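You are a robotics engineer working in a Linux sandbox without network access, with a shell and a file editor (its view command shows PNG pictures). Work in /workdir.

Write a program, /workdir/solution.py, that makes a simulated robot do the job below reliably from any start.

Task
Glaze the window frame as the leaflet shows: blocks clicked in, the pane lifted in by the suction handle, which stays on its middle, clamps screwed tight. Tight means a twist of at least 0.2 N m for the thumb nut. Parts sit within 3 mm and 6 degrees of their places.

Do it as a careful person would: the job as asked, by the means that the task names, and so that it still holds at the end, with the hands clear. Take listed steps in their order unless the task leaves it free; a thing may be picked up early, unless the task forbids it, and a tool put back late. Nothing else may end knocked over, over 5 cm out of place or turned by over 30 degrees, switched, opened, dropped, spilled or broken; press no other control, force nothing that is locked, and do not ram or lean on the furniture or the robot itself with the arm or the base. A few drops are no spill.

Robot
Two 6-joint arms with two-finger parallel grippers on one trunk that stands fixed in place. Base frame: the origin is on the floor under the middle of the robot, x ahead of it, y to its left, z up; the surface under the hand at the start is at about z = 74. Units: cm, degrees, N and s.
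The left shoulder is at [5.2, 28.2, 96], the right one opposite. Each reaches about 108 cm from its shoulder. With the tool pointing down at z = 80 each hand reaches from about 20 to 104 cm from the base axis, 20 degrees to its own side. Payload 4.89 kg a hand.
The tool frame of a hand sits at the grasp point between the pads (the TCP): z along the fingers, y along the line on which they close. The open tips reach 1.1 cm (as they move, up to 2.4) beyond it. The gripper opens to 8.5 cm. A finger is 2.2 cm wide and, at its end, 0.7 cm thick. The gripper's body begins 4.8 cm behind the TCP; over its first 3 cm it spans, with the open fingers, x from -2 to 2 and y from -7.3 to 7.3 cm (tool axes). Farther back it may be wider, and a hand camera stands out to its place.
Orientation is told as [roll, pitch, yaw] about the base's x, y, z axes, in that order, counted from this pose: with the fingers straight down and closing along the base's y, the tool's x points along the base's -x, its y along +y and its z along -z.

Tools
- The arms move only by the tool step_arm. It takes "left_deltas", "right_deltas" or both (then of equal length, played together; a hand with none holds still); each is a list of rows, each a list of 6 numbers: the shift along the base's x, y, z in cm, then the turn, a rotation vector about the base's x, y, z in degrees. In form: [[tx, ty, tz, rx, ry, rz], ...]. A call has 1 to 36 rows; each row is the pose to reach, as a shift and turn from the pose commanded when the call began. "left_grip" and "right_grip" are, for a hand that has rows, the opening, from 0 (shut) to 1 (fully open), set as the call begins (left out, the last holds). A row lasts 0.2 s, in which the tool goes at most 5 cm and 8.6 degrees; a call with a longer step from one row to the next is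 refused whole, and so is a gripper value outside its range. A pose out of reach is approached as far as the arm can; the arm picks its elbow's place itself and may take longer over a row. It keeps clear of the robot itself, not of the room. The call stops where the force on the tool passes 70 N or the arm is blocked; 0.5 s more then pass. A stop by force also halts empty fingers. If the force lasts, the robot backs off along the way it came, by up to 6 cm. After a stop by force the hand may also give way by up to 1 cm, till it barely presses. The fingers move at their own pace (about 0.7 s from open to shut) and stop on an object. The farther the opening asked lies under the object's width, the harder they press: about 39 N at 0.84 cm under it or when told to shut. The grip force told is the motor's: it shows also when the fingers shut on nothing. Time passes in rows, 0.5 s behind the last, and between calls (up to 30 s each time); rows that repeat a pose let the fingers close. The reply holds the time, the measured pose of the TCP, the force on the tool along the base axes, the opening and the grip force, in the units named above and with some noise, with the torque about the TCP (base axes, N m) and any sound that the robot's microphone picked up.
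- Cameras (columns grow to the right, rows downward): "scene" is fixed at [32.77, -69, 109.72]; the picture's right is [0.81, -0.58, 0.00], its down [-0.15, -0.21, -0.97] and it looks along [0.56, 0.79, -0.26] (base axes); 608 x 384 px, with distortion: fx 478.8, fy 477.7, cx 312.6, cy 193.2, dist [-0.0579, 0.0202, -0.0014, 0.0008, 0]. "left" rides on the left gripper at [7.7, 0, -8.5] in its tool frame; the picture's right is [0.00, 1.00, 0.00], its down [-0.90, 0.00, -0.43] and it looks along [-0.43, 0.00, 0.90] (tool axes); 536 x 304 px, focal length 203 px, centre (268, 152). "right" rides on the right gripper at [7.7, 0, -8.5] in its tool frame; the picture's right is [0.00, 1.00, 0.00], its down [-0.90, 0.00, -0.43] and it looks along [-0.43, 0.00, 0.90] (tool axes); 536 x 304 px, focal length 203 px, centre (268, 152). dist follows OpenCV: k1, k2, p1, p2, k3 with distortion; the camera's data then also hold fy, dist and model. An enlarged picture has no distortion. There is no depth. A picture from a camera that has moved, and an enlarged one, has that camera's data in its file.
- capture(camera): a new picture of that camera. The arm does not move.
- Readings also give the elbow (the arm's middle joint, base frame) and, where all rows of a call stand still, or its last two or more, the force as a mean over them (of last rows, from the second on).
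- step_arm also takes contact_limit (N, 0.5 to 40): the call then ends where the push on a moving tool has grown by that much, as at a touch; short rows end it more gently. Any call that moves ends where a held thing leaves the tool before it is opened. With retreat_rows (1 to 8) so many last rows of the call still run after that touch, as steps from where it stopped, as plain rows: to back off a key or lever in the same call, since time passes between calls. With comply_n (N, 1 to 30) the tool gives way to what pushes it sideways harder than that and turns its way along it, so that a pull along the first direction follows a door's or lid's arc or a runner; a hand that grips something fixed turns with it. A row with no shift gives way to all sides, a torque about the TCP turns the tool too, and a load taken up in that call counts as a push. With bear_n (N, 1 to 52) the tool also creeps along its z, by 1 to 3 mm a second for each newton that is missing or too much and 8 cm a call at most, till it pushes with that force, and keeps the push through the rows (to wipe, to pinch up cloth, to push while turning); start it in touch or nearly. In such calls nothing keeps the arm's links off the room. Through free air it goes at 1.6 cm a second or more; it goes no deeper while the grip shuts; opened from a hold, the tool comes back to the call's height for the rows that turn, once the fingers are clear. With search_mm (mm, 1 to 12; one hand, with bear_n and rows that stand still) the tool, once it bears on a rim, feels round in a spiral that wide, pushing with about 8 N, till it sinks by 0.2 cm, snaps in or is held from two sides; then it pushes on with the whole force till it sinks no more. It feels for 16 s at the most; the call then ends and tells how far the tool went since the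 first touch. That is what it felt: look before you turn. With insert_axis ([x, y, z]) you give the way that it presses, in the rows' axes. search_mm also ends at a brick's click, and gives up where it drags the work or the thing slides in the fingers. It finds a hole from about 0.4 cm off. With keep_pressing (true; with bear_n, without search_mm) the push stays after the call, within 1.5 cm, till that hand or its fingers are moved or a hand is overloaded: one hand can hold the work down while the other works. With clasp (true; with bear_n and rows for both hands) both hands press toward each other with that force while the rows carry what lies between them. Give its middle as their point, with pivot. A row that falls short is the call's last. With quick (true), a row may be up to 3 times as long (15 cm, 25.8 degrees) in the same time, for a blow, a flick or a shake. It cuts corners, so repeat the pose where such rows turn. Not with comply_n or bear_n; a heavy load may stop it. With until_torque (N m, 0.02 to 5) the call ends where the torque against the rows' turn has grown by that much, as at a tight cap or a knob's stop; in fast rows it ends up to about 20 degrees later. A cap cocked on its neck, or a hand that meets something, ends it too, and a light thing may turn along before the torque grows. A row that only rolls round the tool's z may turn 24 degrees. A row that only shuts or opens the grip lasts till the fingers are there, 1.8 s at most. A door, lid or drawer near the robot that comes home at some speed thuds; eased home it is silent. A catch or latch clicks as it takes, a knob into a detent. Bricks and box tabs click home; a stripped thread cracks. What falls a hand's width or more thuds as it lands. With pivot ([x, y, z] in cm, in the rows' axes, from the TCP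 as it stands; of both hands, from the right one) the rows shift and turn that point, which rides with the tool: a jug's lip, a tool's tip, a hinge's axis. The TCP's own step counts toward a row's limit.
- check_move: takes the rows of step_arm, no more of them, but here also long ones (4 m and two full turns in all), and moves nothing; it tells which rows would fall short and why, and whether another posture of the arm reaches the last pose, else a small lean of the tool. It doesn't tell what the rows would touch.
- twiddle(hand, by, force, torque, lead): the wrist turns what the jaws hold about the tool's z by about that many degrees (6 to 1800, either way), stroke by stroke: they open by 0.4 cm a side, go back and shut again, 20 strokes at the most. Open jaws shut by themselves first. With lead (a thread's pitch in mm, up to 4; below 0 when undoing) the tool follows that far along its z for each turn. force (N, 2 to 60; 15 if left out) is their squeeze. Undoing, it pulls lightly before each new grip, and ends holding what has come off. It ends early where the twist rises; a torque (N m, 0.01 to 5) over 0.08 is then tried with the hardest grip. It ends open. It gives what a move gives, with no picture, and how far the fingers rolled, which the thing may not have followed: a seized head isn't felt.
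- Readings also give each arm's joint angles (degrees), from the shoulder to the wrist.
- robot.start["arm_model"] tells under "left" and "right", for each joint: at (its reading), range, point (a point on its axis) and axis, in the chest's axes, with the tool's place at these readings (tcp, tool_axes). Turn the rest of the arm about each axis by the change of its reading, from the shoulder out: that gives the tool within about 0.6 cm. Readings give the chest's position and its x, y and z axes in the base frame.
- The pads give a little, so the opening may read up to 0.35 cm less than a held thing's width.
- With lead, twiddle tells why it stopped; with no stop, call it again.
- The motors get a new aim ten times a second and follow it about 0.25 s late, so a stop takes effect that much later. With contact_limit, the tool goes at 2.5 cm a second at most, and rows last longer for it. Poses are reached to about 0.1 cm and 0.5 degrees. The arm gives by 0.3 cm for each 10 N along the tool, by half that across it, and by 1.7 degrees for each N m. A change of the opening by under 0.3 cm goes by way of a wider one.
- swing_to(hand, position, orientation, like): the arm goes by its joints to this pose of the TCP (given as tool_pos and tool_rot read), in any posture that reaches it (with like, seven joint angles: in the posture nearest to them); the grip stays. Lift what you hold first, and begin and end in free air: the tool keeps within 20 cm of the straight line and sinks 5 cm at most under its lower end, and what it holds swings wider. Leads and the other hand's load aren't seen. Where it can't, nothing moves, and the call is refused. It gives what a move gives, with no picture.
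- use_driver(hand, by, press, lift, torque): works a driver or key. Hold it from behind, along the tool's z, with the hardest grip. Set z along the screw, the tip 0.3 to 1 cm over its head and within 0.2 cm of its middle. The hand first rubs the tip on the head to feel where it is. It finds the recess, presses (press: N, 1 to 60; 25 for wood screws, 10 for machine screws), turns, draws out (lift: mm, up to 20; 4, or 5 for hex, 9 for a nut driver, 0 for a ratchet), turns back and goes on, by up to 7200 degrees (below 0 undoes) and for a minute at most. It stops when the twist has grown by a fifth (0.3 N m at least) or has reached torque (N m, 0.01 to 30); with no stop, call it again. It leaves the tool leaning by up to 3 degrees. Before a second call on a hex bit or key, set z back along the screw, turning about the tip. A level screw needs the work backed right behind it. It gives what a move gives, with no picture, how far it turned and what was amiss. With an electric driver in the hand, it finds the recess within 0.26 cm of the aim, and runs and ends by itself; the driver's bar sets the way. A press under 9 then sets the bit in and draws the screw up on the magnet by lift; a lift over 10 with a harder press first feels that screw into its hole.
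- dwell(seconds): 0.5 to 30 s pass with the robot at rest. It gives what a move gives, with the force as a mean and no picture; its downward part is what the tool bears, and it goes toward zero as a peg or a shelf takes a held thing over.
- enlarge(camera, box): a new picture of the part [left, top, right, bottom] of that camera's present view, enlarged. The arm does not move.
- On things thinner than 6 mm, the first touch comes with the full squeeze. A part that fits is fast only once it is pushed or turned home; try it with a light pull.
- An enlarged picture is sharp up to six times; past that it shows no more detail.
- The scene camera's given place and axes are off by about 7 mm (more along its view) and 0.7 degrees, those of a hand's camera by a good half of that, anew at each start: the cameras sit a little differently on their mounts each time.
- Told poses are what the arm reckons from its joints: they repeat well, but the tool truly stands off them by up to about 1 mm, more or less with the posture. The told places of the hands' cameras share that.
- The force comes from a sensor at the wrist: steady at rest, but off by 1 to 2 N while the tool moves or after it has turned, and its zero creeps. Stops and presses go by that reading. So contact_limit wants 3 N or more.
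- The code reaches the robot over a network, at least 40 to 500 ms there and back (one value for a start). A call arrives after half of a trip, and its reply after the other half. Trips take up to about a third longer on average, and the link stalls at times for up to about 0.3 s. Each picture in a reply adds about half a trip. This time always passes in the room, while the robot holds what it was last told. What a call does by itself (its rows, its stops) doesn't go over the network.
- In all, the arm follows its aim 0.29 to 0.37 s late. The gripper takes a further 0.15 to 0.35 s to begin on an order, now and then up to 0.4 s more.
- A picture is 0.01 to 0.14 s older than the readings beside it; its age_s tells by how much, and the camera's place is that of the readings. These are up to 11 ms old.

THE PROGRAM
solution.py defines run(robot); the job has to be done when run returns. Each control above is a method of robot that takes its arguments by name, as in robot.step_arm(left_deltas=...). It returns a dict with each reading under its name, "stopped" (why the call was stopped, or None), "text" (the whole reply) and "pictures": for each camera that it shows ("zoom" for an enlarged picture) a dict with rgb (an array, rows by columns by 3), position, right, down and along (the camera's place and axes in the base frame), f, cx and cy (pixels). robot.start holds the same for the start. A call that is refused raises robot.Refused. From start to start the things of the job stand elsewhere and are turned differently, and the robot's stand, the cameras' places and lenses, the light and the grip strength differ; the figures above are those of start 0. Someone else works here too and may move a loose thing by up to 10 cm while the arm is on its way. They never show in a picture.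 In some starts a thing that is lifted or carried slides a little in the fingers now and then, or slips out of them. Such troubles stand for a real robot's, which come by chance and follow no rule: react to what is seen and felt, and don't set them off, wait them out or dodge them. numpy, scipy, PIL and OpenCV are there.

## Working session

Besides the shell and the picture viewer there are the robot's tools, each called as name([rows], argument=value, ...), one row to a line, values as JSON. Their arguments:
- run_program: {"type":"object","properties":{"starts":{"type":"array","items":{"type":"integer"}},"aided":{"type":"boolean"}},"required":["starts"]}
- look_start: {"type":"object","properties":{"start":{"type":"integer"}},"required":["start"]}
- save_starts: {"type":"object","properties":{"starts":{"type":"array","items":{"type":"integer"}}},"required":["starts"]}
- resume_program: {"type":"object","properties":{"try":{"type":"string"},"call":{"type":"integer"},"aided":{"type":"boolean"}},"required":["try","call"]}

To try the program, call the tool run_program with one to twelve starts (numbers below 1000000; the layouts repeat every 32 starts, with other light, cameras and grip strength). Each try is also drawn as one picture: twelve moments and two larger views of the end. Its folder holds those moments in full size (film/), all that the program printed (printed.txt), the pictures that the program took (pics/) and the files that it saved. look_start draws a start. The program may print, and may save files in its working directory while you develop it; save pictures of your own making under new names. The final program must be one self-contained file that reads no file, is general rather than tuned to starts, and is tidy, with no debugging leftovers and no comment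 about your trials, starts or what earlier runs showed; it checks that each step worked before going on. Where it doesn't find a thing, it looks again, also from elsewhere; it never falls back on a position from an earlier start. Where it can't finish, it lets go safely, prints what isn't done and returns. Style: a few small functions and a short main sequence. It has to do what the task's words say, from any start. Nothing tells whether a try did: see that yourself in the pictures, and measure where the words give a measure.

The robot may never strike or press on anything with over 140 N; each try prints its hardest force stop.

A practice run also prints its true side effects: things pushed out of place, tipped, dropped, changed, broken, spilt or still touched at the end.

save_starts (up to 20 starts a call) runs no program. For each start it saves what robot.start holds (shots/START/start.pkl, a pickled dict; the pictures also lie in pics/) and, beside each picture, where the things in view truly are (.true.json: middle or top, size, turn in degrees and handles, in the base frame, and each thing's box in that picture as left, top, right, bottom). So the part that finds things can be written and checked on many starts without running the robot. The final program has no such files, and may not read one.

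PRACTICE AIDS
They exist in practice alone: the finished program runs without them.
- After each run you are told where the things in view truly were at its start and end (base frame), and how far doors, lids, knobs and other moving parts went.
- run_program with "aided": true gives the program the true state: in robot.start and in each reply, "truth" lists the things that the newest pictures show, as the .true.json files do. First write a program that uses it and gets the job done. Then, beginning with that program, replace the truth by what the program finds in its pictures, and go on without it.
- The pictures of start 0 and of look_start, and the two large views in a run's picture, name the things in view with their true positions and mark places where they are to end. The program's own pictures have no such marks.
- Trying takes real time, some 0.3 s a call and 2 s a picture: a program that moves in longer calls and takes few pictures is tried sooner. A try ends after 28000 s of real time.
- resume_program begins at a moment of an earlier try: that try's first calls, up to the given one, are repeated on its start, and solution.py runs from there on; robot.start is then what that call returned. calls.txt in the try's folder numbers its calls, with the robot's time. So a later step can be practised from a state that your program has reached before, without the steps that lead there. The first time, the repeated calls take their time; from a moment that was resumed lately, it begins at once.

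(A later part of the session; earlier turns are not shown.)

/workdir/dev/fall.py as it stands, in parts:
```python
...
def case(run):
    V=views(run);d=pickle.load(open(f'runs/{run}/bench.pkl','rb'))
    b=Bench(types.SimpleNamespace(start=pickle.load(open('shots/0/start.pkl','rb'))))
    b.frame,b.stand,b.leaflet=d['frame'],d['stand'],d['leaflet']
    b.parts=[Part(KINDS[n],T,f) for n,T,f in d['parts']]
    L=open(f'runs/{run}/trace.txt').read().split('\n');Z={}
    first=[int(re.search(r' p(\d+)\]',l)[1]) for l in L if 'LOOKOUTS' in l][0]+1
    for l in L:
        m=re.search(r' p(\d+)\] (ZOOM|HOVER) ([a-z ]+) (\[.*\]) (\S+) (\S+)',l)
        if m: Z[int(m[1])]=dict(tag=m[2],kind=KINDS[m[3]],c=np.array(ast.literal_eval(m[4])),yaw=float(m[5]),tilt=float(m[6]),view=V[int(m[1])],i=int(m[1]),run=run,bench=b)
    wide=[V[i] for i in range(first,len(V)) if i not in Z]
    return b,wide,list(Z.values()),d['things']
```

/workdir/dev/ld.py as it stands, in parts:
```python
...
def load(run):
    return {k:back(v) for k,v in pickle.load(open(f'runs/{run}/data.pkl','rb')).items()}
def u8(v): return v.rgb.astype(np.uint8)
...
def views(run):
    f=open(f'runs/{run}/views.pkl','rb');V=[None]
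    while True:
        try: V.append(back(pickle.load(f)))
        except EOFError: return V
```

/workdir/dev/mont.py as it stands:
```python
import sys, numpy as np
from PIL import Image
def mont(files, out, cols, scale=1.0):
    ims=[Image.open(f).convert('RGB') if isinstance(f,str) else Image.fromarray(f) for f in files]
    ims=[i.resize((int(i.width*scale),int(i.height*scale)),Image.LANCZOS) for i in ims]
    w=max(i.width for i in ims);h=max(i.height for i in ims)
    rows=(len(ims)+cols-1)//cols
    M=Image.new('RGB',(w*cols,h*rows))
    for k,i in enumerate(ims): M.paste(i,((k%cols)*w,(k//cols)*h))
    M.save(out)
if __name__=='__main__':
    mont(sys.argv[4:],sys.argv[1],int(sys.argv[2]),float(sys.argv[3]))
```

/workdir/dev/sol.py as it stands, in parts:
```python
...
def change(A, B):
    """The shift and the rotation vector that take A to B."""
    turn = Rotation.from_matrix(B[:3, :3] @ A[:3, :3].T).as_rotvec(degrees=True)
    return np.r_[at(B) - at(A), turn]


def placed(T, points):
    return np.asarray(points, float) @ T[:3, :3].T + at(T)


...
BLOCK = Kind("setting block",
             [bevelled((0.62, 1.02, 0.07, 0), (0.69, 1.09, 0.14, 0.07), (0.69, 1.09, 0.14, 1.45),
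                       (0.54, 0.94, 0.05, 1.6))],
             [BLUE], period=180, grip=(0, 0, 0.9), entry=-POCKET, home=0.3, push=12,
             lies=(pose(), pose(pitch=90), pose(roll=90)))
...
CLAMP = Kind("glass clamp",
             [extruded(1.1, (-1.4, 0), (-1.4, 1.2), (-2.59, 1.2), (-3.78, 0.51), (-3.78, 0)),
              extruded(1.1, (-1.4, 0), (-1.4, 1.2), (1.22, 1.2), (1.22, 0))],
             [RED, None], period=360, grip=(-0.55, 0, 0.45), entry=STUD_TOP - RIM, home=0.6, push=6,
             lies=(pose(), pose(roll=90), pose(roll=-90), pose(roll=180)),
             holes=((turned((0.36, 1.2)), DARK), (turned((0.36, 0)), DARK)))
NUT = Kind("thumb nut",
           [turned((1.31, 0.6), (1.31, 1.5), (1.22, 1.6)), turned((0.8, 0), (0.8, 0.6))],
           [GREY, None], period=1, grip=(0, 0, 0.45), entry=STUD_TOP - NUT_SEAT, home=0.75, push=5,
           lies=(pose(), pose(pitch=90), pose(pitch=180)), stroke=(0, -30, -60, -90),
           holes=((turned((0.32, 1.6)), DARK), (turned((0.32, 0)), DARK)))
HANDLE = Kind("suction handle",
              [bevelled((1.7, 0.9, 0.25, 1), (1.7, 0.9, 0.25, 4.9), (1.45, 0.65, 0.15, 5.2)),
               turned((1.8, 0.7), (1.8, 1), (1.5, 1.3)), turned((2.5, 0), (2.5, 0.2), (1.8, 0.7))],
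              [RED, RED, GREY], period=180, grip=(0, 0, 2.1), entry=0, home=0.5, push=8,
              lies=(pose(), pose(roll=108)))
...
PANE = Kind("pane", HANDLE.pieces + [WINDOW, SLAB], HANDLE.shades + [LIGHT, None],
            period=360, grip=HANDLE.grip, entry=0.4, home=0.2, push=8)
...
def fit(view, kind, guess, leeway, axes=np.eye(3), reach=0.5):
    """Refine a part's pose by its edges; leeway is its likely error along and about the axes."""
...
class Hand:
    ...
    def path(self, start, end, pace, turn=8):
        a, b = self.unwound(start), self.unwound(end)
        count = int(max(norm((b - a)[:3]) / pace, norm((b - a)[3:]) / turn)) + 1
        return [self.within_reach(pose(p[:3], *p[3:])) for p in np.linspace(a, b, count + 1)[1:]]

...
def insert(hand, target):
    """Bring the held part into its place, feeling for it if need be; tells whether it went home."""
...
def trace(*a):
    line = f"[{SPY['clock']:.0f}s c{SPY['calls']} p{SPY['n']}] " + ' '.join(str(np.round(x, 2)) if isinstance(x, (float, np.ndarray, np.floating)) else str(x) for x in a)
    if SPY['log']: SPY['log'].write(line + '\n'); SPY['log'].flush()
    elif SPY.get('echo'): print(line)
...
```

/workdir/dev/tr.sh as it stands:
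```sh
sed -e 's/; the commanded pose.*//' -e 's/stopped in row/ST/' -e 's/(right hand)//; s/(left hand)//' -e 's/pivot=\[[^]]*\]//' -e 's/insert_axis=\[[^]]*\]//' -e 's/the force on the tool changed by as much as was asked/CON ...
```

run_program(starts=[26,58,90,122], aided=true)

```text
start 26: the program ran to its end; ended at 1293 s after 565 calls; force stops 0; side effects: none; picture: runs/034_start26/film.png
truly, at the start (base frame, cm): black-edged pane middle [89.5, 21.3, 78.7], turned -90.0 degrees; suction handle middle [72.7, 10.1, 76.6], turned -154.0 degrees; glass clamp middle [88.2, -32.4, 74.6], turned -77.0 degrees; glass clamp middle [97.0, -38.5, 74.6], turned -101.0 degrees; glass clamp middle [108.0, -44.1, 74.6], turned 124.0 degrees; glass clamp middle [99.9, -48.1, 74.6], turned 122.0 degrees; setting block middle [83.0, -32.5, 74.8], turned -96.0 degrees; thumb nut middle [71.4, -48.5, 74.8], turned 40.0 degrees; setting block middle [67.5, -28.6, 74.8], turned 20.0 degrees; thumb nut middle [73.7, -39.9, 74.8], turned -26.0 degrees; setting block middle [76.2, -33.1, 74.8], turned -116.0 degrees; thumb nut middle [71.6, -33.0, 74.8], turned 75.0 degrees; setting block middle [84.2, -37.7, 74.8], turned -72.0 degrees; thumb nut middle [97.3, -30.7, 74.8], turned 137.0 degrees
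truly, at the end (base frame, cm): black-edged pane middle [85.5, -9.7, 78.9], turned -90.0 degrees; suction handle middle [85.5, -9.0, 81.7], turned 90.0 degrees; glass clamp middle [93.8, -4.4, 79.7], turned 90.0 degrees; glass clamp middle [77.1, -4.4, 79.7], turned -90.0 degrees; glass clamp middle [77.2, -14.9, 79.7], turned -90.0 degrees; glass clamp middle [93.9, -12.9, 79.7], turned 90.0 degrees; thumb nut middle [95.2, -4.4, 81.1], turned 107.0 degrees; thumb nut middle [75.8, -15.0, 81.1], turned 98.0 degrees; thumb nut middle [95.2, -13.0, 81.1], turned 123.0 degrees; thumb nut middle [75.8, -4.4, 81.1], turned -64.0 degrees
Beginning this step anew: the nut came off its stud
All parts are fitted.
clock 1292.8 calls 565 pics 84 cpu 56

start 58: the program ran to its end; ended at 1336 s after 608 calls; force stops 0; side effects: none; picture: runs/034_start58/film.png
truly, at the start (base frame, cm): black-edged pane middle [89.5, 21.3, 78.7], turned -90.0 degrees; suction handle middle [72.7, 10.1, 76.6], turned -154.0 degrees; glass clamp middle [88.2, -32.4, 74.6], turned -77.0 degrees; glass clamp middle [97.0, -38.5, 74.6], turned -101.0 degrees; glass clamp middle [108.0, -44.1, 74.6], turned 124.0 degrees; glass clamp middle [99.9, -48.1, 74.6], turned 122.0 degrees; setting block middle [83.0, -32.5, 74.8], turned -96.0 degrees; thumb nut middle [71.4, -48.5, 74.8], turned 40.0 degrees; setting block middle [67.5, -28.6, 74.8], turned 20.0 degrees; thumb nut middle [73.7, -39.9, 74.8], turned -26.0 degrees; setting block middle [76.2, -33.1, 74.8], turned -116.0 degrees; thumb nut middle [71.6, -33.0, 74.8], turned 75.0 degrees; setting block middle [84.2, -37.7, 74.8], turned -72.0 degrees; thumb nut middle [97.3, -30.7, 74.8], turned 137.0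 degrees
truly, at the end (base frame, cm): black-edged pane middle [85.5, -9.6, 78.9], turned -90.0 degrees; suction handle middle [85.5, -9.0, 81.7], turned 90.0 degrees; glass clamp middle [93.9, -4.4, 79.7], turned 90.0 degrees; glass clamp middle [77.2, -4.4, 79.7], turned -90.0 degrees; glass clamp middle [77.1, -14.9, 79.7], turned -90.0 degrees; glass clamp middle [93.8, -13.0, 79.7], turned 90.0 degrees; thumb nut middle [95.2, -4.4, 81.1], turned 109.0 degrees; thumb nut middle [75.8, -4.4, 81.1], turned 143.0 degrees; setting block middle [91.2, -4.4, 77.9], turned -90.0 degrees; thumb nut middle [95.2, -13.0, 81.1], turned 125.0 degrees; thumb nut middle [75.8, -15.0, 81.1], turned -69.0 degrees
Beginning this step anew: the glass clamp slipped out of the fingers
Beginning this step anew: the glass clamp slipped out of the fingers
Beginning this step anew: the glass clamp slipped out of the fingers
All parts are fitted.
clock 1335.9 calls 608 pics 112 cpu 78

start 90: the program ran to its end; ended at 1260 s after 539 calls; force stops 0; side effects: none; picture: runs/034_start90/film.png
truly, at the start (base frame, cm): black-edged pane middle [89.5, 21.3, 78.7], turned -90.0 degrees; suction handle middle [72.7, 10.1, 76.6], turned -154.0 degrees; glass clamp middle [88.2, -32.4, 74.6], turned -77.0 degrees; glass clamp middle [97.0, -38.5, 74.6], turned -101.0 degrees; glass clamp middle [108.0, -44.1, 74.6], turned 124.0 degrees; glass clamp middle [99.9, -48.1, 74.6], turned 122.0 degrees; setting block middle [83.0, -32.5, 74.8], turned -96.0 degrees; thumb nut middle [71.4, -48.5, 74.8], turned 40.0 degrees; setting block middle [67.5, -28.6, 74.8], turned 20.0 degrees; thumb nut middle [73.7, -39.9, 74.8], turned -26.0 degrees; setting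 block middle [76.2, -33.1, 74.8], turned -116.0 degrees; thumb nut middle [71.6, -33.0, 74.8], turned 75.0 degrees; setting block middle [84.2, -37.7, 74.8], turned -72.0 degrees; thumb nut middle [97.3, -30.7, 74.8], turned 137.0 degrees
truly, at the end (base frame, cm): black-edged pane middle [85.4, -9.7, 78.9], turned -90.0 degrees; suction handle middle [85.5, -9.0, 81.7], turned 90.0 degrees; glass clamp middle [77.1, -4.4, 79.7], turned -90.0 degrees; glass clamp middle [77.1, -14.9, 79.7], turned -90.0 degrees; glass clamp middle [93.9, -13.0, 79.7], turned 90.0 degrees; thumb nut middle [95.2, -4.4, 81.1], turned 108.0 degrees; thumb nut middle [75.8, -4.4, 81.1], turned 129.0 degrees; thumb nut middle [95.2, -13.0, 81.1], turned 127.0 degrees; setting block middle [79.8, -15.0, 77.9], turned -90.0 degrees; thumb nut middle [75.8, -15.0, 81.1], turned -75.0 degrees
Beginning this step anew: the setting block has turned too far in the fingers
All parts are fitted.
clock 1260.3 calls 539 pics 90 cpu 61

start 122: the program ran to its end; ended at 1288 s after 560 calls; force stops 0; side effects: none; picture: runs/034_start122/film.png
truly, at the start (base frame, cm): black-edged pane middle [89.5, 21.3, 78.7], turned -90.0 degrees; suction handle middle [72.7, 10.1, 76.6], turned -154.0 degrees; glass clamp middle [88.2, -32.4, 74.6], turned -77.0 degrees; glass clamp middle [97.0, -38.5, 74.6], turned -101.0 degrees; glass clamp middle [108.0, -44.1, 74.6], turned 124.0 degrees; glass clamp middle [100.0, -48.0, 74.6], turned 122.0 degrees; setting block middle [83.0, -32.5, 74.8], turned -96.0 degrees; thumb nut middle [71.4, -48.4, 74.8], turned 41.0 degrees; setting block middle [67.5, -28.6, 74.8], turned 20.0 degrees; thumb nut middle [73.7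, -39.9, 74.8], turned -26.0 degrees; setting block middle [76.3, -33.1, 74.8], turned -116.0 degrees; thumb nut middle [71.6, -32.9, 74.8], turned 75.0 degrees; setting block middle [84.3, -37.6, 74.8], turned -72.0 degrees; thumb nut middle [97.3, -30.7, 74.8], turned 137.0 degrees
truly, at the end (base frame, cm): black-edged pane middle [85.5, -9.7, 78.9], turned -90.0 degrees; suction handle middle [85.4, -9.0, 81.7], turned 90.0 degrees; glass clamp middle [77.1, -4.3, 79.7], turned -90.0 degrees; glass clamp middle [77.1, -15.0, 79.7], turned -90.0 degrees; glass clamp middle [94.0, -12.9, 79.7], turned 90.0 degrees; thumb nut middle [95.2, -13.0, 81.1], turned 108.0 degrees; thumb nut middle [75.8, -4.4, 81.1], turned 129.0 degrees; setting block middle [79.8, -15.0, 77.9], turned -90.0 degrees; thumb nut middle [75.8, -15.0, 81.1], turned -61.0 degrees
Beginning this step anew: the setting block is not where it was
All parts are fitted.
clock 1287.8 calls 560 pics 89 cpu 61
```

```bash
cd /workdir && for s in 26 58 90 122; do echo == $s; sh dev/tr.sh 034_start$s | grep -A9 "PLAN glass clamp right \[10[78]" | cut -c1-210 | head -12; done; echo; sh dev/tr.sh 034_start26 | grep -B22 -A3 "RETRY" | cut -c1-220;  sh dev/tr.sh 034_start90 | grep -B16 -A2 "RETRY" | cut -c1-220
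```

```text
== 26
== 58
== 90
== 122

[854s c398 p67]   . r [73.55,-39.99,76.89] [0.0,0.1,-9.3] F [0.0,-0.1,-0.1] T [0.01,0.0,0.0] w 4.08 0.0 contact_limit=8 n=3 
[854s c398 p67]   res [-0.05 -0.03 -0.04  0.02  0.1   0.35]
[856s c399 p67]   . r [73.55,-40.0,76.89] [0.4,-0.2,-9.3] F [0.3,-0.2,-0.8] T [0.01,0.05,0.0] w 2.55 28.1 n=1 right_grip=0.0 
[856s c399 p67]   res [-0.05 -0.04 -0.04  0.36 -0.26  0.35]
[857s c400 p67]   . r [73.54,-39.97,78.91] [0.4,-0.2,-9.3] F [-0.3,-0.2,-0.9] T [0.05,-0.04,-0.02] w 2.55 29.1 n=4 
[857s c400 p67]   res [-0.06 -0.01 -0.02  0.36 -0.26  0.35]
[864s c401 p67]   . r [75.71,-4.48,85.26] [0.1,-0.1,175.1] F [-2.9,-4.6,7.4] T [0.73,-0.5,-0.07] w 2.52 28.5 n=29 
[864s c401 p67]   res [-0.05 -0.02 -0.07 -0.09  0.11  0.01]
[864s c402 p68] load [ 0.42 -0.01  0.   -0.03 -4.39  0.02] 0.7
[864s c402 p68]   TRUTH load thumb nut est-true [-0.28  0.17 -0.35] dyaw 0.15 tilt est/true 4.49 0 [75.6,-4.5,83.5]
[865s c403 p68]   . r [75.91,-4.49,84.67] [0.1,4.3,175.1] F [-2.9,-4.0,6.8] T [0.66,-0.43,-0.01] w 2.52 28.8 n=2 
[865s c403 p68]   res [-0.06 -0.01  0.02 -0.06  0.1   0.02]
[868s c404 p68]   . r [75.99,-4.43,83.83] [0.1,4.3,175.1] F [-0.2,0.8,1.5] T [-0.13,0.0,0.0] w 2.52 29.1 contact_limit=5 n=15 ST 9 : CONTACT
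[868s c404 p68] press thumb nut [ 0.02  0.05  0.58 -0.06  0.1   0.02]
[872s c405 p68]   . r [75.72,-4.65,83.85] [0.0,4.3,75.3] F [1.1,0.6,-2.6] T [-0.11,0.2,0.0] w 2.52 28.2 ut=0.25 n=31 ST 15 : the torque grew by the amount asked
[873s c406 p68]   . r [75.72,-4.65,83.85] [-0.1,4.3,75.6] F [1.4,0.8,-3.1] T [-0.17,0.23,-0.01] w 3.64 0.0 n=1 right_grip=0.43 
[873s c406 p68]   res [ 0.    0.    0.   -0.03 -0.1   0.31]
[873s c406 p68] stroke 99.77 0.25 0.26
[875s c407 p68]   . r [76.02,-4.38,83.81] [0.0,4.3,175.4] F [0.3,-0.8,-0.4] T [0.12,0.04,-0.01] w 3.64 0.0 n=8 
[875s c407 p68]   res [ 0.03  0.05 -0.01  0.04  0.09  0.33]
[877s c408 p68]   . r [75.99,-4.5,83.83] [0.0,4.3,174.9] F [-0.2,-0.7,-0.2] T [0.11,-0.02,0.0] w 0.0 23.6 n=4 right_grip=0.0 
[877s c408 p68]   res [ 0.   -0.07  0.01  0.04  0.09 -0.17]
[877s c408 p68] RETRY the nut came off its stud
[879s c409 p68]   . r [75.99,-4.51,83.83] [0.0,4.3,174.9] F [-0.3,-0.8,-0.5] T [0.12,-0.05,0.0] w 1.09 0.0 n=1 right_grip=0.13 
[879s c409 p68]   res [ 0.   -0.08  0.01  0.04  0.09 -0.17]
[880s c410 p68]   . r [75.96,-4.57,87.32] [0.0,4.3,174.9] F [-0.1,-1.0,-0.2] T [0.15,0.0,0.0] w 1.09 0.1 n=2 
[89s c51 p28]   res [-0.01  0.03 -0.01  0.1  -0.   -0.2 ]
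[93s c52 p28]   . r [76.07,-33.1,80.84] [-0.2,-4.8,-26.4] F [-0.4,0.6,0.4] T [-0.03,-0.02,0.02] w 3.68 0.0 n=12 right_grip=0.43 
[93s c52 p28]   res [-0.01  0.01 -0.09 -0.09  0.27 -0.15]
[93s c53 p29] identify setting block 1.0 2.97 [ 76.23 -33.09  74.  ] [153.61  -0.     0.  ]
[93s c53 p29]   TRUTH ident setting block est-true [0.03 0.01 0.  ] dyaw -0.39 tilt est/true 0.0 0 [76.2,-33.1,74.8]
[93s c53 p29] hover [ 0.01 -0.01  0.    0.    0.   -0.13]
[96s c54 p29]   . r [76.12,-33.15,77.47] [-0.2,-4.9,-26.3] F [-0.5,0.0,-0.4] T [-0.01,-0.08,0.01] w 3.68 0.0 contact_limit=8 n=3 
[96s c54 p29]   res [ 0.02 -0.03  0.04 -0.13  0.18  0.07]
[98s c55 p29]   . r [76.12,-33.15,77.51] [0.3,-5.0,-26.4] F [0.3,0.4,-0.2] T [-0.06,-0.02,0.0] w 2.2 29.8 n=1 right_grip=0.0 
[98s c55 p29]   res [ 0.02 -0.03  0.08  0.27 -0.13  0.02]
[99s c56 p29]   . r [76.09,-33.13,79.48] [0.3,-5.0,-26.4] F [-0.6,0.6,-0.7] T [-0.1,-0.1,-0.03] w 2.2 29.8 n=4 
[99s c56 p29]   res [-0.01 -0.01  0.05  0.27 -0.13  0.02]
[104s c57 p29]   . r [91.09,-4.44,82.48] [0.1,-5.2,0.1] F [0.0,0.1,0.0] T [-0.06,-0.06,-0.01] w 2.2 29.4 n=19 
[104s c57 p29]   res [ 0.04 -0.    0.05  0.1  -0.2   0.12]
[104s c58 p30] load [-0.08 -0.08 -0.   -0.12 -1.97  0.2 ] 1.0
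[104s c58 p30]   TRUTH load setting block est-true [-0.06  0.07  0.05] dyaw 0.29 tilt est/true 2.17 1 [91.2,-4.5,79.8]
[104s c58 p30] RETRY the setting block has turned too far in the fingers
[109s c59 p30]   . r [76.33,-33.19,78.61] [0.0,-3.2,-26.4] F [-0.2,0.3,-0.2] T [-0.04,-0.04,0.0] w 2.2 30.3 n=20 
[109s c59 p30]   res [ 0.02 -0.05 -0.02 -0.2  -0.09  0.18]
```

```bash
cd /workdir && for s in 26 58 90 122; do echo == $s; sh dev/tr.sh 034_start$s | grep -A10 "PLAN glass clamp right \[ *10[789]" | grep -v "  res" | cut -c1-210 | head -9; done; cat dev/ld.py; python - <<'E'
import sys; sys.path.insert(0,'dev')
from ld import *
from mont import mont
V=views('034_start26')
mont([v['rgb'] if isinstance(v,dict) else v.rgb for v in V[66:72]],'/tmp/a.png',3,0.8)
E
```

```text
== 26
[313s c162 p56] PLAN glass clamp right [109.01 -43.22  74.01] [ 34.32 -30.     0.  ] [66.95 -7.37 74.01] [ 90. -30.   0.] staging_plan tilts 0.0 0.0
[317s c163 p56]   . r [105.56,-45.76,80.52] [-0.4,-30.1,34.5] F [0.1,-0.8,3.0] T [-0.03,0.24,-0.01] w 3.72 0.1 n=15 right_grip=0.44 
[317s c164 p57] identify glass clamp 1.0 2.76 [109.18 -43.25  74.01] [33.74 -0.    0.  ]
[317s c164 p57]   TRUTH ident glass clamp est-true [0.11 0.14 0.01] dyaw -0.26 tilt est/true 0.0 0 [108.0,-44.1,74.6]
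[317s c164 p57] hover [ 0.16 -0.03  0.    0.    0.   -0.58]
[321s c165 p57]   . r [105.61,-45.7,76.84] [0.1,-29.9,33.7] F [0.3,0.1,0.2] T [-0.03,0.05,0.01] w 3.72 0.0 contact_limit=8 n=3 
[323s c166 p57]   . r [105.61,-45.7,76.83] [0.1,-29.9,33.7] F [-0.2,-0.5,0.1] T [0.04,-0.02,0.04] w 2.21 28.7 n=1 right_grip=0.0 
[324s c167 p57]   . r [105.62,-45.7,78.82] [0.1,-29.9,33.7] F [0.2,0.0,-1.1] T [0.01,-0.01,-0.01] w 2.21 28.7 n=4 
== 58
[418s c235 p96] PLAN glass clamp right [109.2  -43.39  73.98] [ 34.44 -45.     0.  ] [67.03 -7.51 73.98] [ 90. -45.   0.] staging_plan tilts 0.0 0.0
[422s c236 p96]   . r [106.73,-45.06,80.11] [0.1,-45.1,34.4] F [2.9,1.0,-1.7] T [0.02,0.2,0.07] w 3.74 0.1 n=16 right_grip=0.44 
[422s c237 p97] identify glass clamp 1.0 2.77 [109.37 -43.3   73.98] [33.88 -0.    0.  ]
[422s c237 p97]   TRUTH ident glass clamp est-true [ 0.31  0.09 -0.02] dyaw -0.12 tilt est/true 0.0 0 [108.0,-44.1,74.6]
[422s c237 p97] hover [ 0.17  0.1   0.    0.    0.   -0.55]
[426s c238 p97]   . r [106.91,-44.78,76.75] [-0.1,-44.6,34.1] F [-0.1,0.0,0.2] T [0.01,0.0,-0.01] w 3.71 0.0 contact_limit=8 n=3 
[427s c239 p97]   . r [106.9,-44.78,76.76] [-0.1,-44.6,34.1] F [-0.1,0.1,0.6] T [-0.04,0.03,-0.03] w 2.18 20.8 n=1 right_grip=0.0 
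[429s c240 p97]   . r [106.92,-44.82,78.75] [-0.1,-44.6,34.1] F [-0.2,0.0,-0.4] T [0.0,-0.03,-0.03] w 2.18 21.3 n=4 
== 90
[379s c194 p74] PLAN glass clamp right [109.06 -43.33  74.  ] [ 34.1 -30.    0. ] [66.99 -7.36 74.  ] [ 90. -30.   0.] staging_plan tilts 0.0 0.0
[384s c195 p74]   . r [105.52,-45.88,80.41] [0.2,-29.9,34.2] F [-0.1,3.4,-0.5] T [-0.48,-0.2,-0.27] w 3.72 0.1 n=16 right_grip=0.44 
[384s c196 p75] identify glass clamp 1.0 2.77 [109.24 -43.23  74.  ] [33.61 -0.    0.  ]
[384s c196 p75]   TRUTH ident glass clamp est-true [0.18 0.16 0.  ] dyaw -0.39 tilt est/true 0.0 0 [108.0,-44.1,74.6]
[384s c196 p75] hover [ 0.18  0.09  0.    0.    0.   -0.5 ]
[388s c197 p75]   . r [105.66,-45.66,76.78] [0.2,-29.9,33.2] F [0.3,-0.2,0.4] T [0.02,0.07,0.05] w 3.72 0.1 contact_limit=8 n=3 
[389s c198 p75]   . r [105.66,-45.67,76.77] [0.2,-29.9,33.1] F [0.1,0.1,-0.1] T [0.01,0.0,0.01] w 2.2 29.7 n=1 right_grip=0.0 
[391s c199 p75]   . r [105.65,-45.65,78.77] [0.2,-29.9,33.2] F [0.1,-0.1,-0.6] T [0.02,0.0,0.01] w 2.2 29.8 n=4 
== 122
[359s c187 p73] PLAN glass clamp right [109.09 -43.22  73.98] [ 34.2 -30.    0. ] [66.99 -7.36 73.98] [ 90. -30.   0.] staging_plan tilts 0.0 0.0
[364s c188 p73]   . r [105.55,-45.75,80.45] [-0.1,-30.1,34.0] F [0.6,-0.7,-0.7] T [0.08,0.01,0.06] w 3.72 0.1 n=15 right_grip=0.44 
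[364s c189 p74] identify glass clamp 1.0 2.78 [109.2  -43.19  73.98] [33.76 -0.    0.  ]
[364s c189 p74]   TRUTH ident glass clamp est-true [ 0.14  0.19 -0.02] dyaw -0.24 tilt est/true 0.0 0 [108.0,-44.1,74.6]
[364s c189 p74] hover [ 0.11  0.03  0.    0.    0.   -0.44]
[368s c190 p74]   . r [105.63,-45.61,76.73] [-0.1,-30.1,34.0] F [-0.6,-0.5,0.0] T [0.07,-0.07,0.01] w 3.72 0.1 contact_limit=8 n=3 
[369s c191 p74]   . r [105.63,-45.62,76.72] [-0.1,-30.1,34.0] F [-0.4,-0.7,0.3] T [0.09,-0.05,0.05] w 2.2 23.7 n=1 right_grip=0.0 
[371s c192 p74]   . r [105.62,-45.63,78.69] [-0.1,-30.0,33.9] F [-0.3,-0.3,-0.1] T [0.03,-0.01,0.0] w 2.2 23.8 n=4 
import sys;sys.path.insert(0,'.')
import pickle,time,glob,json
from sol import *
from mont import mont
np.set_printoptions(precision=3,suppress=True,linewidth=200,legacy='1.25')
def back(v):
    if isinstance(v,dict) and v.get('view'):
        o=View.__new__(View);o.__dict__.update(v);o.rgb=o.rgb.astype(np.float32);return o
    if isinstance(v,list): return [back(x) for x in v]
    return v
def load(run):
    return {k:back(v) for k,v in pickle.load(open(f'runs/{run}/data.pkl','rb')).items()}
def u8(v): return v.rgb.astype(np.uint8)
def show(v,T,model,reach,c=None,half=None,size=400,gam=.6):
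    if c is None: c=v.project(at(T))
    if half is None: half=150
    k=size/2/half;im=cv2.warpAffine(v.rgb,np.array([[k,0,size/2-k*c[0]],[0,k,size/2-k*c[1]]]),(size,size),flags=cv2.INTER_CUBIC)
    im=(255*(np.clip(im,0,255)/255.)**gam).astype(np.uint8)
    P=list(model(v,T))[0]
    for p in (v.project(placed(T,P))-c)*k+size/2: cv2.circle(im,tuple(p.round().astype(int)),1,(0,255,0),-1)
    for p in (match_edges(v,T,model,reach)[2]-c)*k+size/2: cv2.circle(im,tuple(p.round().astype(int)),1,(255,0,0),-1)
    return im
def truths(s):
    th={}
    for c in ('scene','left','right'):
        for t in json.load(open(f'shots/{s}/pics/000_{c}.true.json'))['things']:
            th[(t['name'],tuple(t['centre']))]=t
    return list(th.values())
def views(run):
    f=open(f'runs/{run}/views.pkl','rb');V=[None]
    while True:
        try: V.append(back(pickle.load(f)))
        except EOFError: return VTraceback (most recent call last):
    typemode, rawmode, color_modes = _fromarray_typemap[typekey]
                                     ~~~~~~~~~~~~~~~~~~^^^^^^^^^
KeyError: ((1, 1, 3), '<f4')

The above exception was the direct cause of the following exception:

Traceback (most recent call last):
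  File "<stdin>", line 5, in <module>
  File "/workdir/dev/mont.py", line 4, in mont
    ims=[Image.open(f).convert('RGB') if isinstance(f,str) else Image.fromarray(f) for f in files]
                                                                ~~~~~~~~~~~~~~~^^^
TypeError: Cannot handle this data type: (1, 1, 3), <f4
```

```bash
cd /workdir && python - <<'E'
import sys; sys.path.insert(0,'dev')
from ld import *
V=views('034_start26')
mont([u8(v) for v in V[64:73]],'/tmp/a.png',3,0.8)
v=V[68]
g=v.hand@v.held
print('guess',placed(g,NUT.middle), [t['centre'] for t in v.truth if 'nut' in t['name']])
for slide in (0.3,0.01):
    T,s=fit(v,NUT,g,(0.3,0.1,slide,0.5,3,0.5),v.hand[:3,:3]); print(slide,change(v.held,inv(v.hand)@T),s,placed(T,NUT.middle))
E
sh dev/tr.sh 034_start26 | grep -B32 "RETRY" | head -12| cut -c1-220; grep -h "^\[.*\] load" runs/03[0-4]*/trace.txt | awk '{print}' | sed 's/.*load//' | python -c "
import sys,numpy as np
R=np.array([[float(x) for x in l.replace('[',' ').replace(']',' ').split()] for l in sys.stdin])
print(len(R)); print(R[(abs(R[:,:3]).max(1)>0.22)|(R[:,6]<0.75)])"
```

```text
guess [75.684 -4.37  83.144] [[95.2, -4.4, 81.1], [75.6, -4.5, 83.5], [95.2, -13.0, 81.1], [97.3, -30.7, 74.8]]
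0.3 [ 0.167 -0.003  0.239  0.027 -0.398 -0.002] 0.75 [75.524 -4.352 83.383]
0.01 [ 0.423 -0.008  0.003 -0.029 -4.392  0.017] 0.7017543859649122 [75.325 -4.331 83.146]
[847s c394 p65]   . r [95.0,-13.22,86.93] [-0.4,-14.2,46.3] F [0.5,0.9,-1.5] T [-0.1,0.04,-0.02] w 4.76 0.0 n=2 
[847s c394 p65]   res [ 0.03  0.    0.02 -0.    0.    0.5 ]
[847s c395 p66] sits thumb nut [ 0.03 -0.02  0.    0.    0.   -0.99] 0.95 free [-0.01 -0.05  0.06 -0.19 -0.04 -1.21]
[847s c395 p66]   TRUTH final thumb nut est-true [-0.05  0.09  0.01] dyaw 0.09 tilt est/true 0.0 0 [95.2,-13.0,81.1]
[847s c395 p66] PLAN thumb nut right [ 73.56 -39.82  74.01] [-9.7 -0.   0. ] [75.74 -4.34 80.31] [175.09  -0.     0.  ] fitting_plan tilts 0.0 0.0
[851s c396 p66]   . r [73.63,-39.94,80.47] [0.0,0.1,-9.3] F [1.3,2.3,-5.1] T [-0.37,0.19,0.07] w 4.08 0.1 n=12 right_grip=0.48 
[851s c396 p66]   res [ 0.05 -0.    0.04  0.02  0.1   0.4 ]
[851s c397 p67] identify thumb nut 0.95 2.93 [ 73.58 -39.85  74.01] [ 8.35 -0.    0.  ]
[851s c397 p67]   TRUTH ident thumb nut est-true [-0.12  0.05  0.01] dyaw 0.35 tilt est/true 0.0 0 [73.7,-39.9,74.8]
[851s c397 p67] hover [ 0.02 -0.02  0.    0.    0.    0.04]
[854s c398 p67]   . r [73.55,-39.99,76.89] [0.0,0.1,-9.3] F [0.0,-0.1,-0.1] T [0.01,0.0,0.0] w 4.08 0.0 contact_limit=8 n=3 
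[854s c398 p67]   res [-0.05 -0.03 -0.04  0.02  0.1   0.35]
394
[[ 0.06 -0.04 -0.15  0.02 -0.19 -0.02  0.74]
 [ 0.02 -0.   -0.    0.06 -0.05 -0.03  0.73]
 [ 0.01 -0.02 -0.   -0.01 -0.08  0.01  0.74]
 [-0.06  0.   -0.    0.01 -0.15 -0.06  0.62]
 [-0.03  0.05  0.   -0.06  0.18 -0.01  0.68]
 [ 0.03 -0.04 -0.    0.03 -0.8  -0.12  0.61]
 [ 0.11 -0.02  0.   -0.05 -1.15  0.05  0.67]
 [-0.02 -0.05 -0.12 -0.03  0.44  0.01  0.72]
 [-0.12  0.   -0.    0.06  1.37  0.    0.59]
 [-0.26 -0.02 -0.   -0.09  3.8  -0.18  0.9 ]
 [ 0.13  0.02 -0.14 -0.13  4.01  0.14  0.74]
 [-0.03 -0.05 -0.39  0.33 -7.   -0.42  0.81]
 [ 0.3  -0.07  0.    0.18 -2.33 -0.    0.82]
 [-0.06  0.04  0.01  0.54  0.79  0.91  0.71]
 [-0.13  0.02 -0.    0.01  1.17 -0.01  0.65]
 [-0.04 -0.07 -0.    0.02  0.73  0.02  0.71]
 [ 0.1  -0.08  0.    0.07 -0.58 -0.    0.73]
 [ 0.04 -0.03 -0.   -0.05 -0.2  -0.03  0.61]
 [-0.1  -0.   -0.    0.02  0.47 -0.    0.68]
 [-0.06 -0.03 -0.65 -0.07  1.29  0.07  1.  ]
 [ 0.1  -0.02  0.   -0.02  0.43  0.02  0.72]
 [-0.06 -0.01 -0.    0.08  0.91  0.    0.71]
 [-0.05 -0.02 -0.41 -0.18  0.94  0.07  0.99]
 [-0.04  0.02 -0.    0.05  0.12 -0.01  0.53]
 [-0.08  0.01 -0.    0.03  2.84  0.12  0.61]
 [ 0.14  0.01 -0.1   0.01 -1.04 -0.01  0.73]
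 [ 0.21 -0.06  0.    0.05 -1.06 -0.08  0.57]
 [-0.   -0.04  0.   -0.09  0.55  0.06  0.61]
 [-0.4  -0.05  0.01  0.16  8.88 -0.34  0.8 ]
 [ 0.02 -0.02  0.02  0.18  0.78  0.02  0.73]
 [ 0.04 -0.02 -0.13  0.1  -0.31 -0.02  0.71]
 [-0.01 -0.02  0.    0.05  0.68  0.01  0.74]
 [ 0.16 -0.02  0.   -0.01 -0.35 -0.    0.69]
 [ 0.42 -0.01  0.   -0.03 -4.39  0.02  0.7 ]
 [ 0.16  0.03  0.   -0.04 -1.12  0.01  0.74]
 [-0.14 -0.05 -0.3  -0.06 -1.44  0.08  1.  ]
 [-0.01 -0.03  0.    0.06  0.99 -0.02  0.74]]
```

View /tmp/a.png

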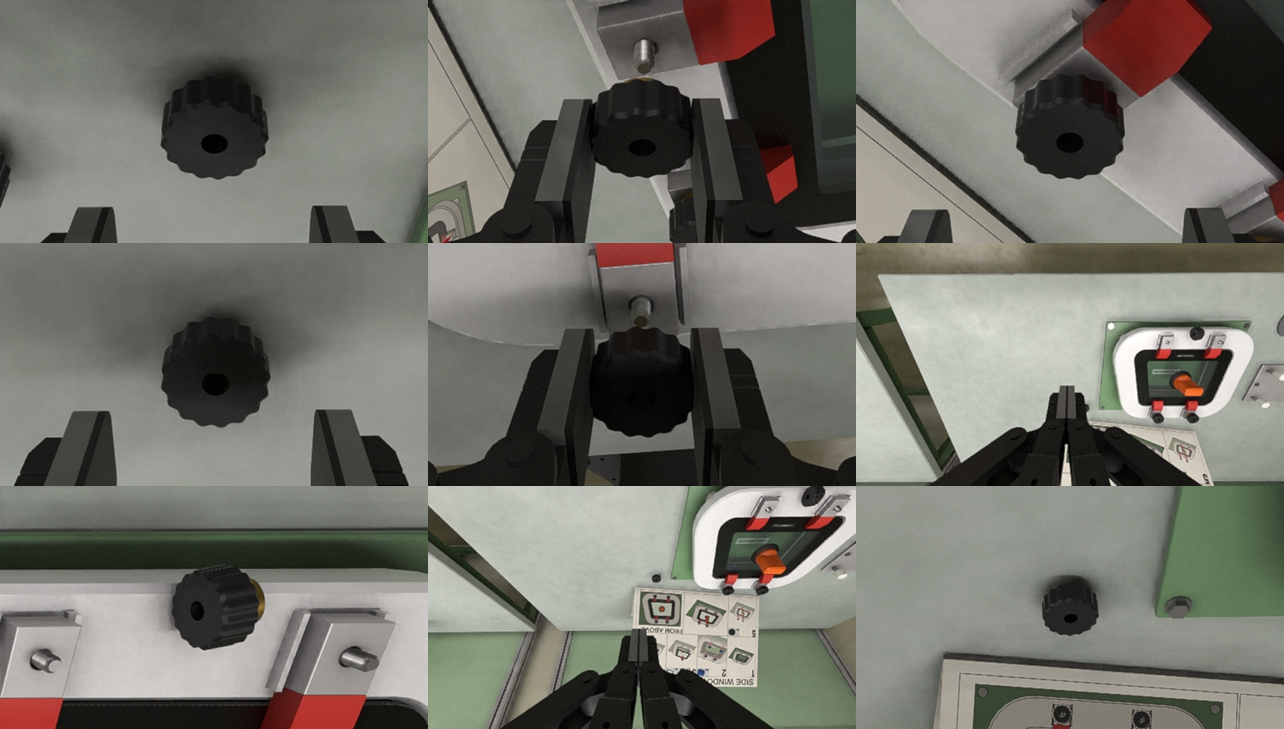

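```bash
cd /workdir && cat > dev/t40.py <<'E'
from ld import *
import re,sys
from multiprocessing import Pool
def one(run):
    out=[]
    try: V=views(run)
    except Exception: return out
    L=open(f'runs/{run}/trace.txt').read().split('\n')
    for i,l in enumerate(L):
        m=re.match(r'\[\d+s c\d+ p(\d+)\] +TRUTH load (.*?) est',l)
        if not m: continue
        v=V[int(m[1])]; kind={k.name:k for k in (NUT,CLAMP,BLOCK,HANDLE,PANE)}[m[2]]
        if kind is PANE or v.held is None: continue
        g=v.hand@v.held; mid=placed(g,kind.middle)
        t=min([t for t in v.truth if kind.name in t['name']],key=lambda t:norm(t['centre']-mid))
        R=v.hand[:3,:3]
        row=[run,int(m[1]),kind.name,(t['centre']-mid)@R,t['tilt']]
        for slide in (0.3,0.01):
            T,s=fit(v,kind,g,(0.3,0.1,slide,0.5,3,0.5),R); row+= [(placed(T,kind.middle)-mid)@R,change(v.held,inv(v.hand)@T)[4],s]
        out.append(row)
    return out
runs=sorted(p.split('/')[1] for p in glob.glob('runs/0[23][0-9]_*/views.pkl') if int(p[5:8])>=26)
with Pool(8) as p: rows=sum(p.map(one,runs),[])
pickle.dump(rows,open('/tmp/loads.pkl','wb')); print(len(runs),len(rows))
E
cd /workdir && time PYTHONPATH=dev python dev/t40.py && python - <<'E'
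import pickle,numpy as np
np.set_printoptions(precision=2,suppress=True,linewidth=200,legacy='1.25')
R=pickle.load(open('/tmp/loads.pkl','rb'))
for name in ('thumb nut','glass clamp','setting block','suction handle'):
    S=[r for r in R if r[2]==name]; print(name,len(S),'true',np.median([r[3] for r in S],0),'free sd',np.percentile(np.abs([r[5] for r in S]),90,axis=0),'fixed',np.percentile(np.abs([r[8] for r in S]),90,axis=0))
    for r in S:
        if abs(r[3][2])>0.17 or abs(r[3][0])>0.27 or r[4]>2.5 or abs(r[8][0])>0.14 or abs(r[5][2])>0.17:
            print('  ',r[0],r[1],'true',r[3],r[4],'| free',r[5],round(r[6],1),round(r[7],2),'| fixed',r[8],round(r[9],1),round(r[10],2))
E
```

```text
Traceback (most recent call last):
  File "/workdir/dev/t40.py", line 1, in <module>
    from ld import *
  File "/workdir/dev/ld.py", line 3, in <module>
    from sol import *
  File "/workdir/dev/sol.py", line 13, in <module>
    import cv2
ModuleNotFoundError: No module named 'cv2'

real	0m0.109s
user	0m0.084s
sys	0m0.024s
```

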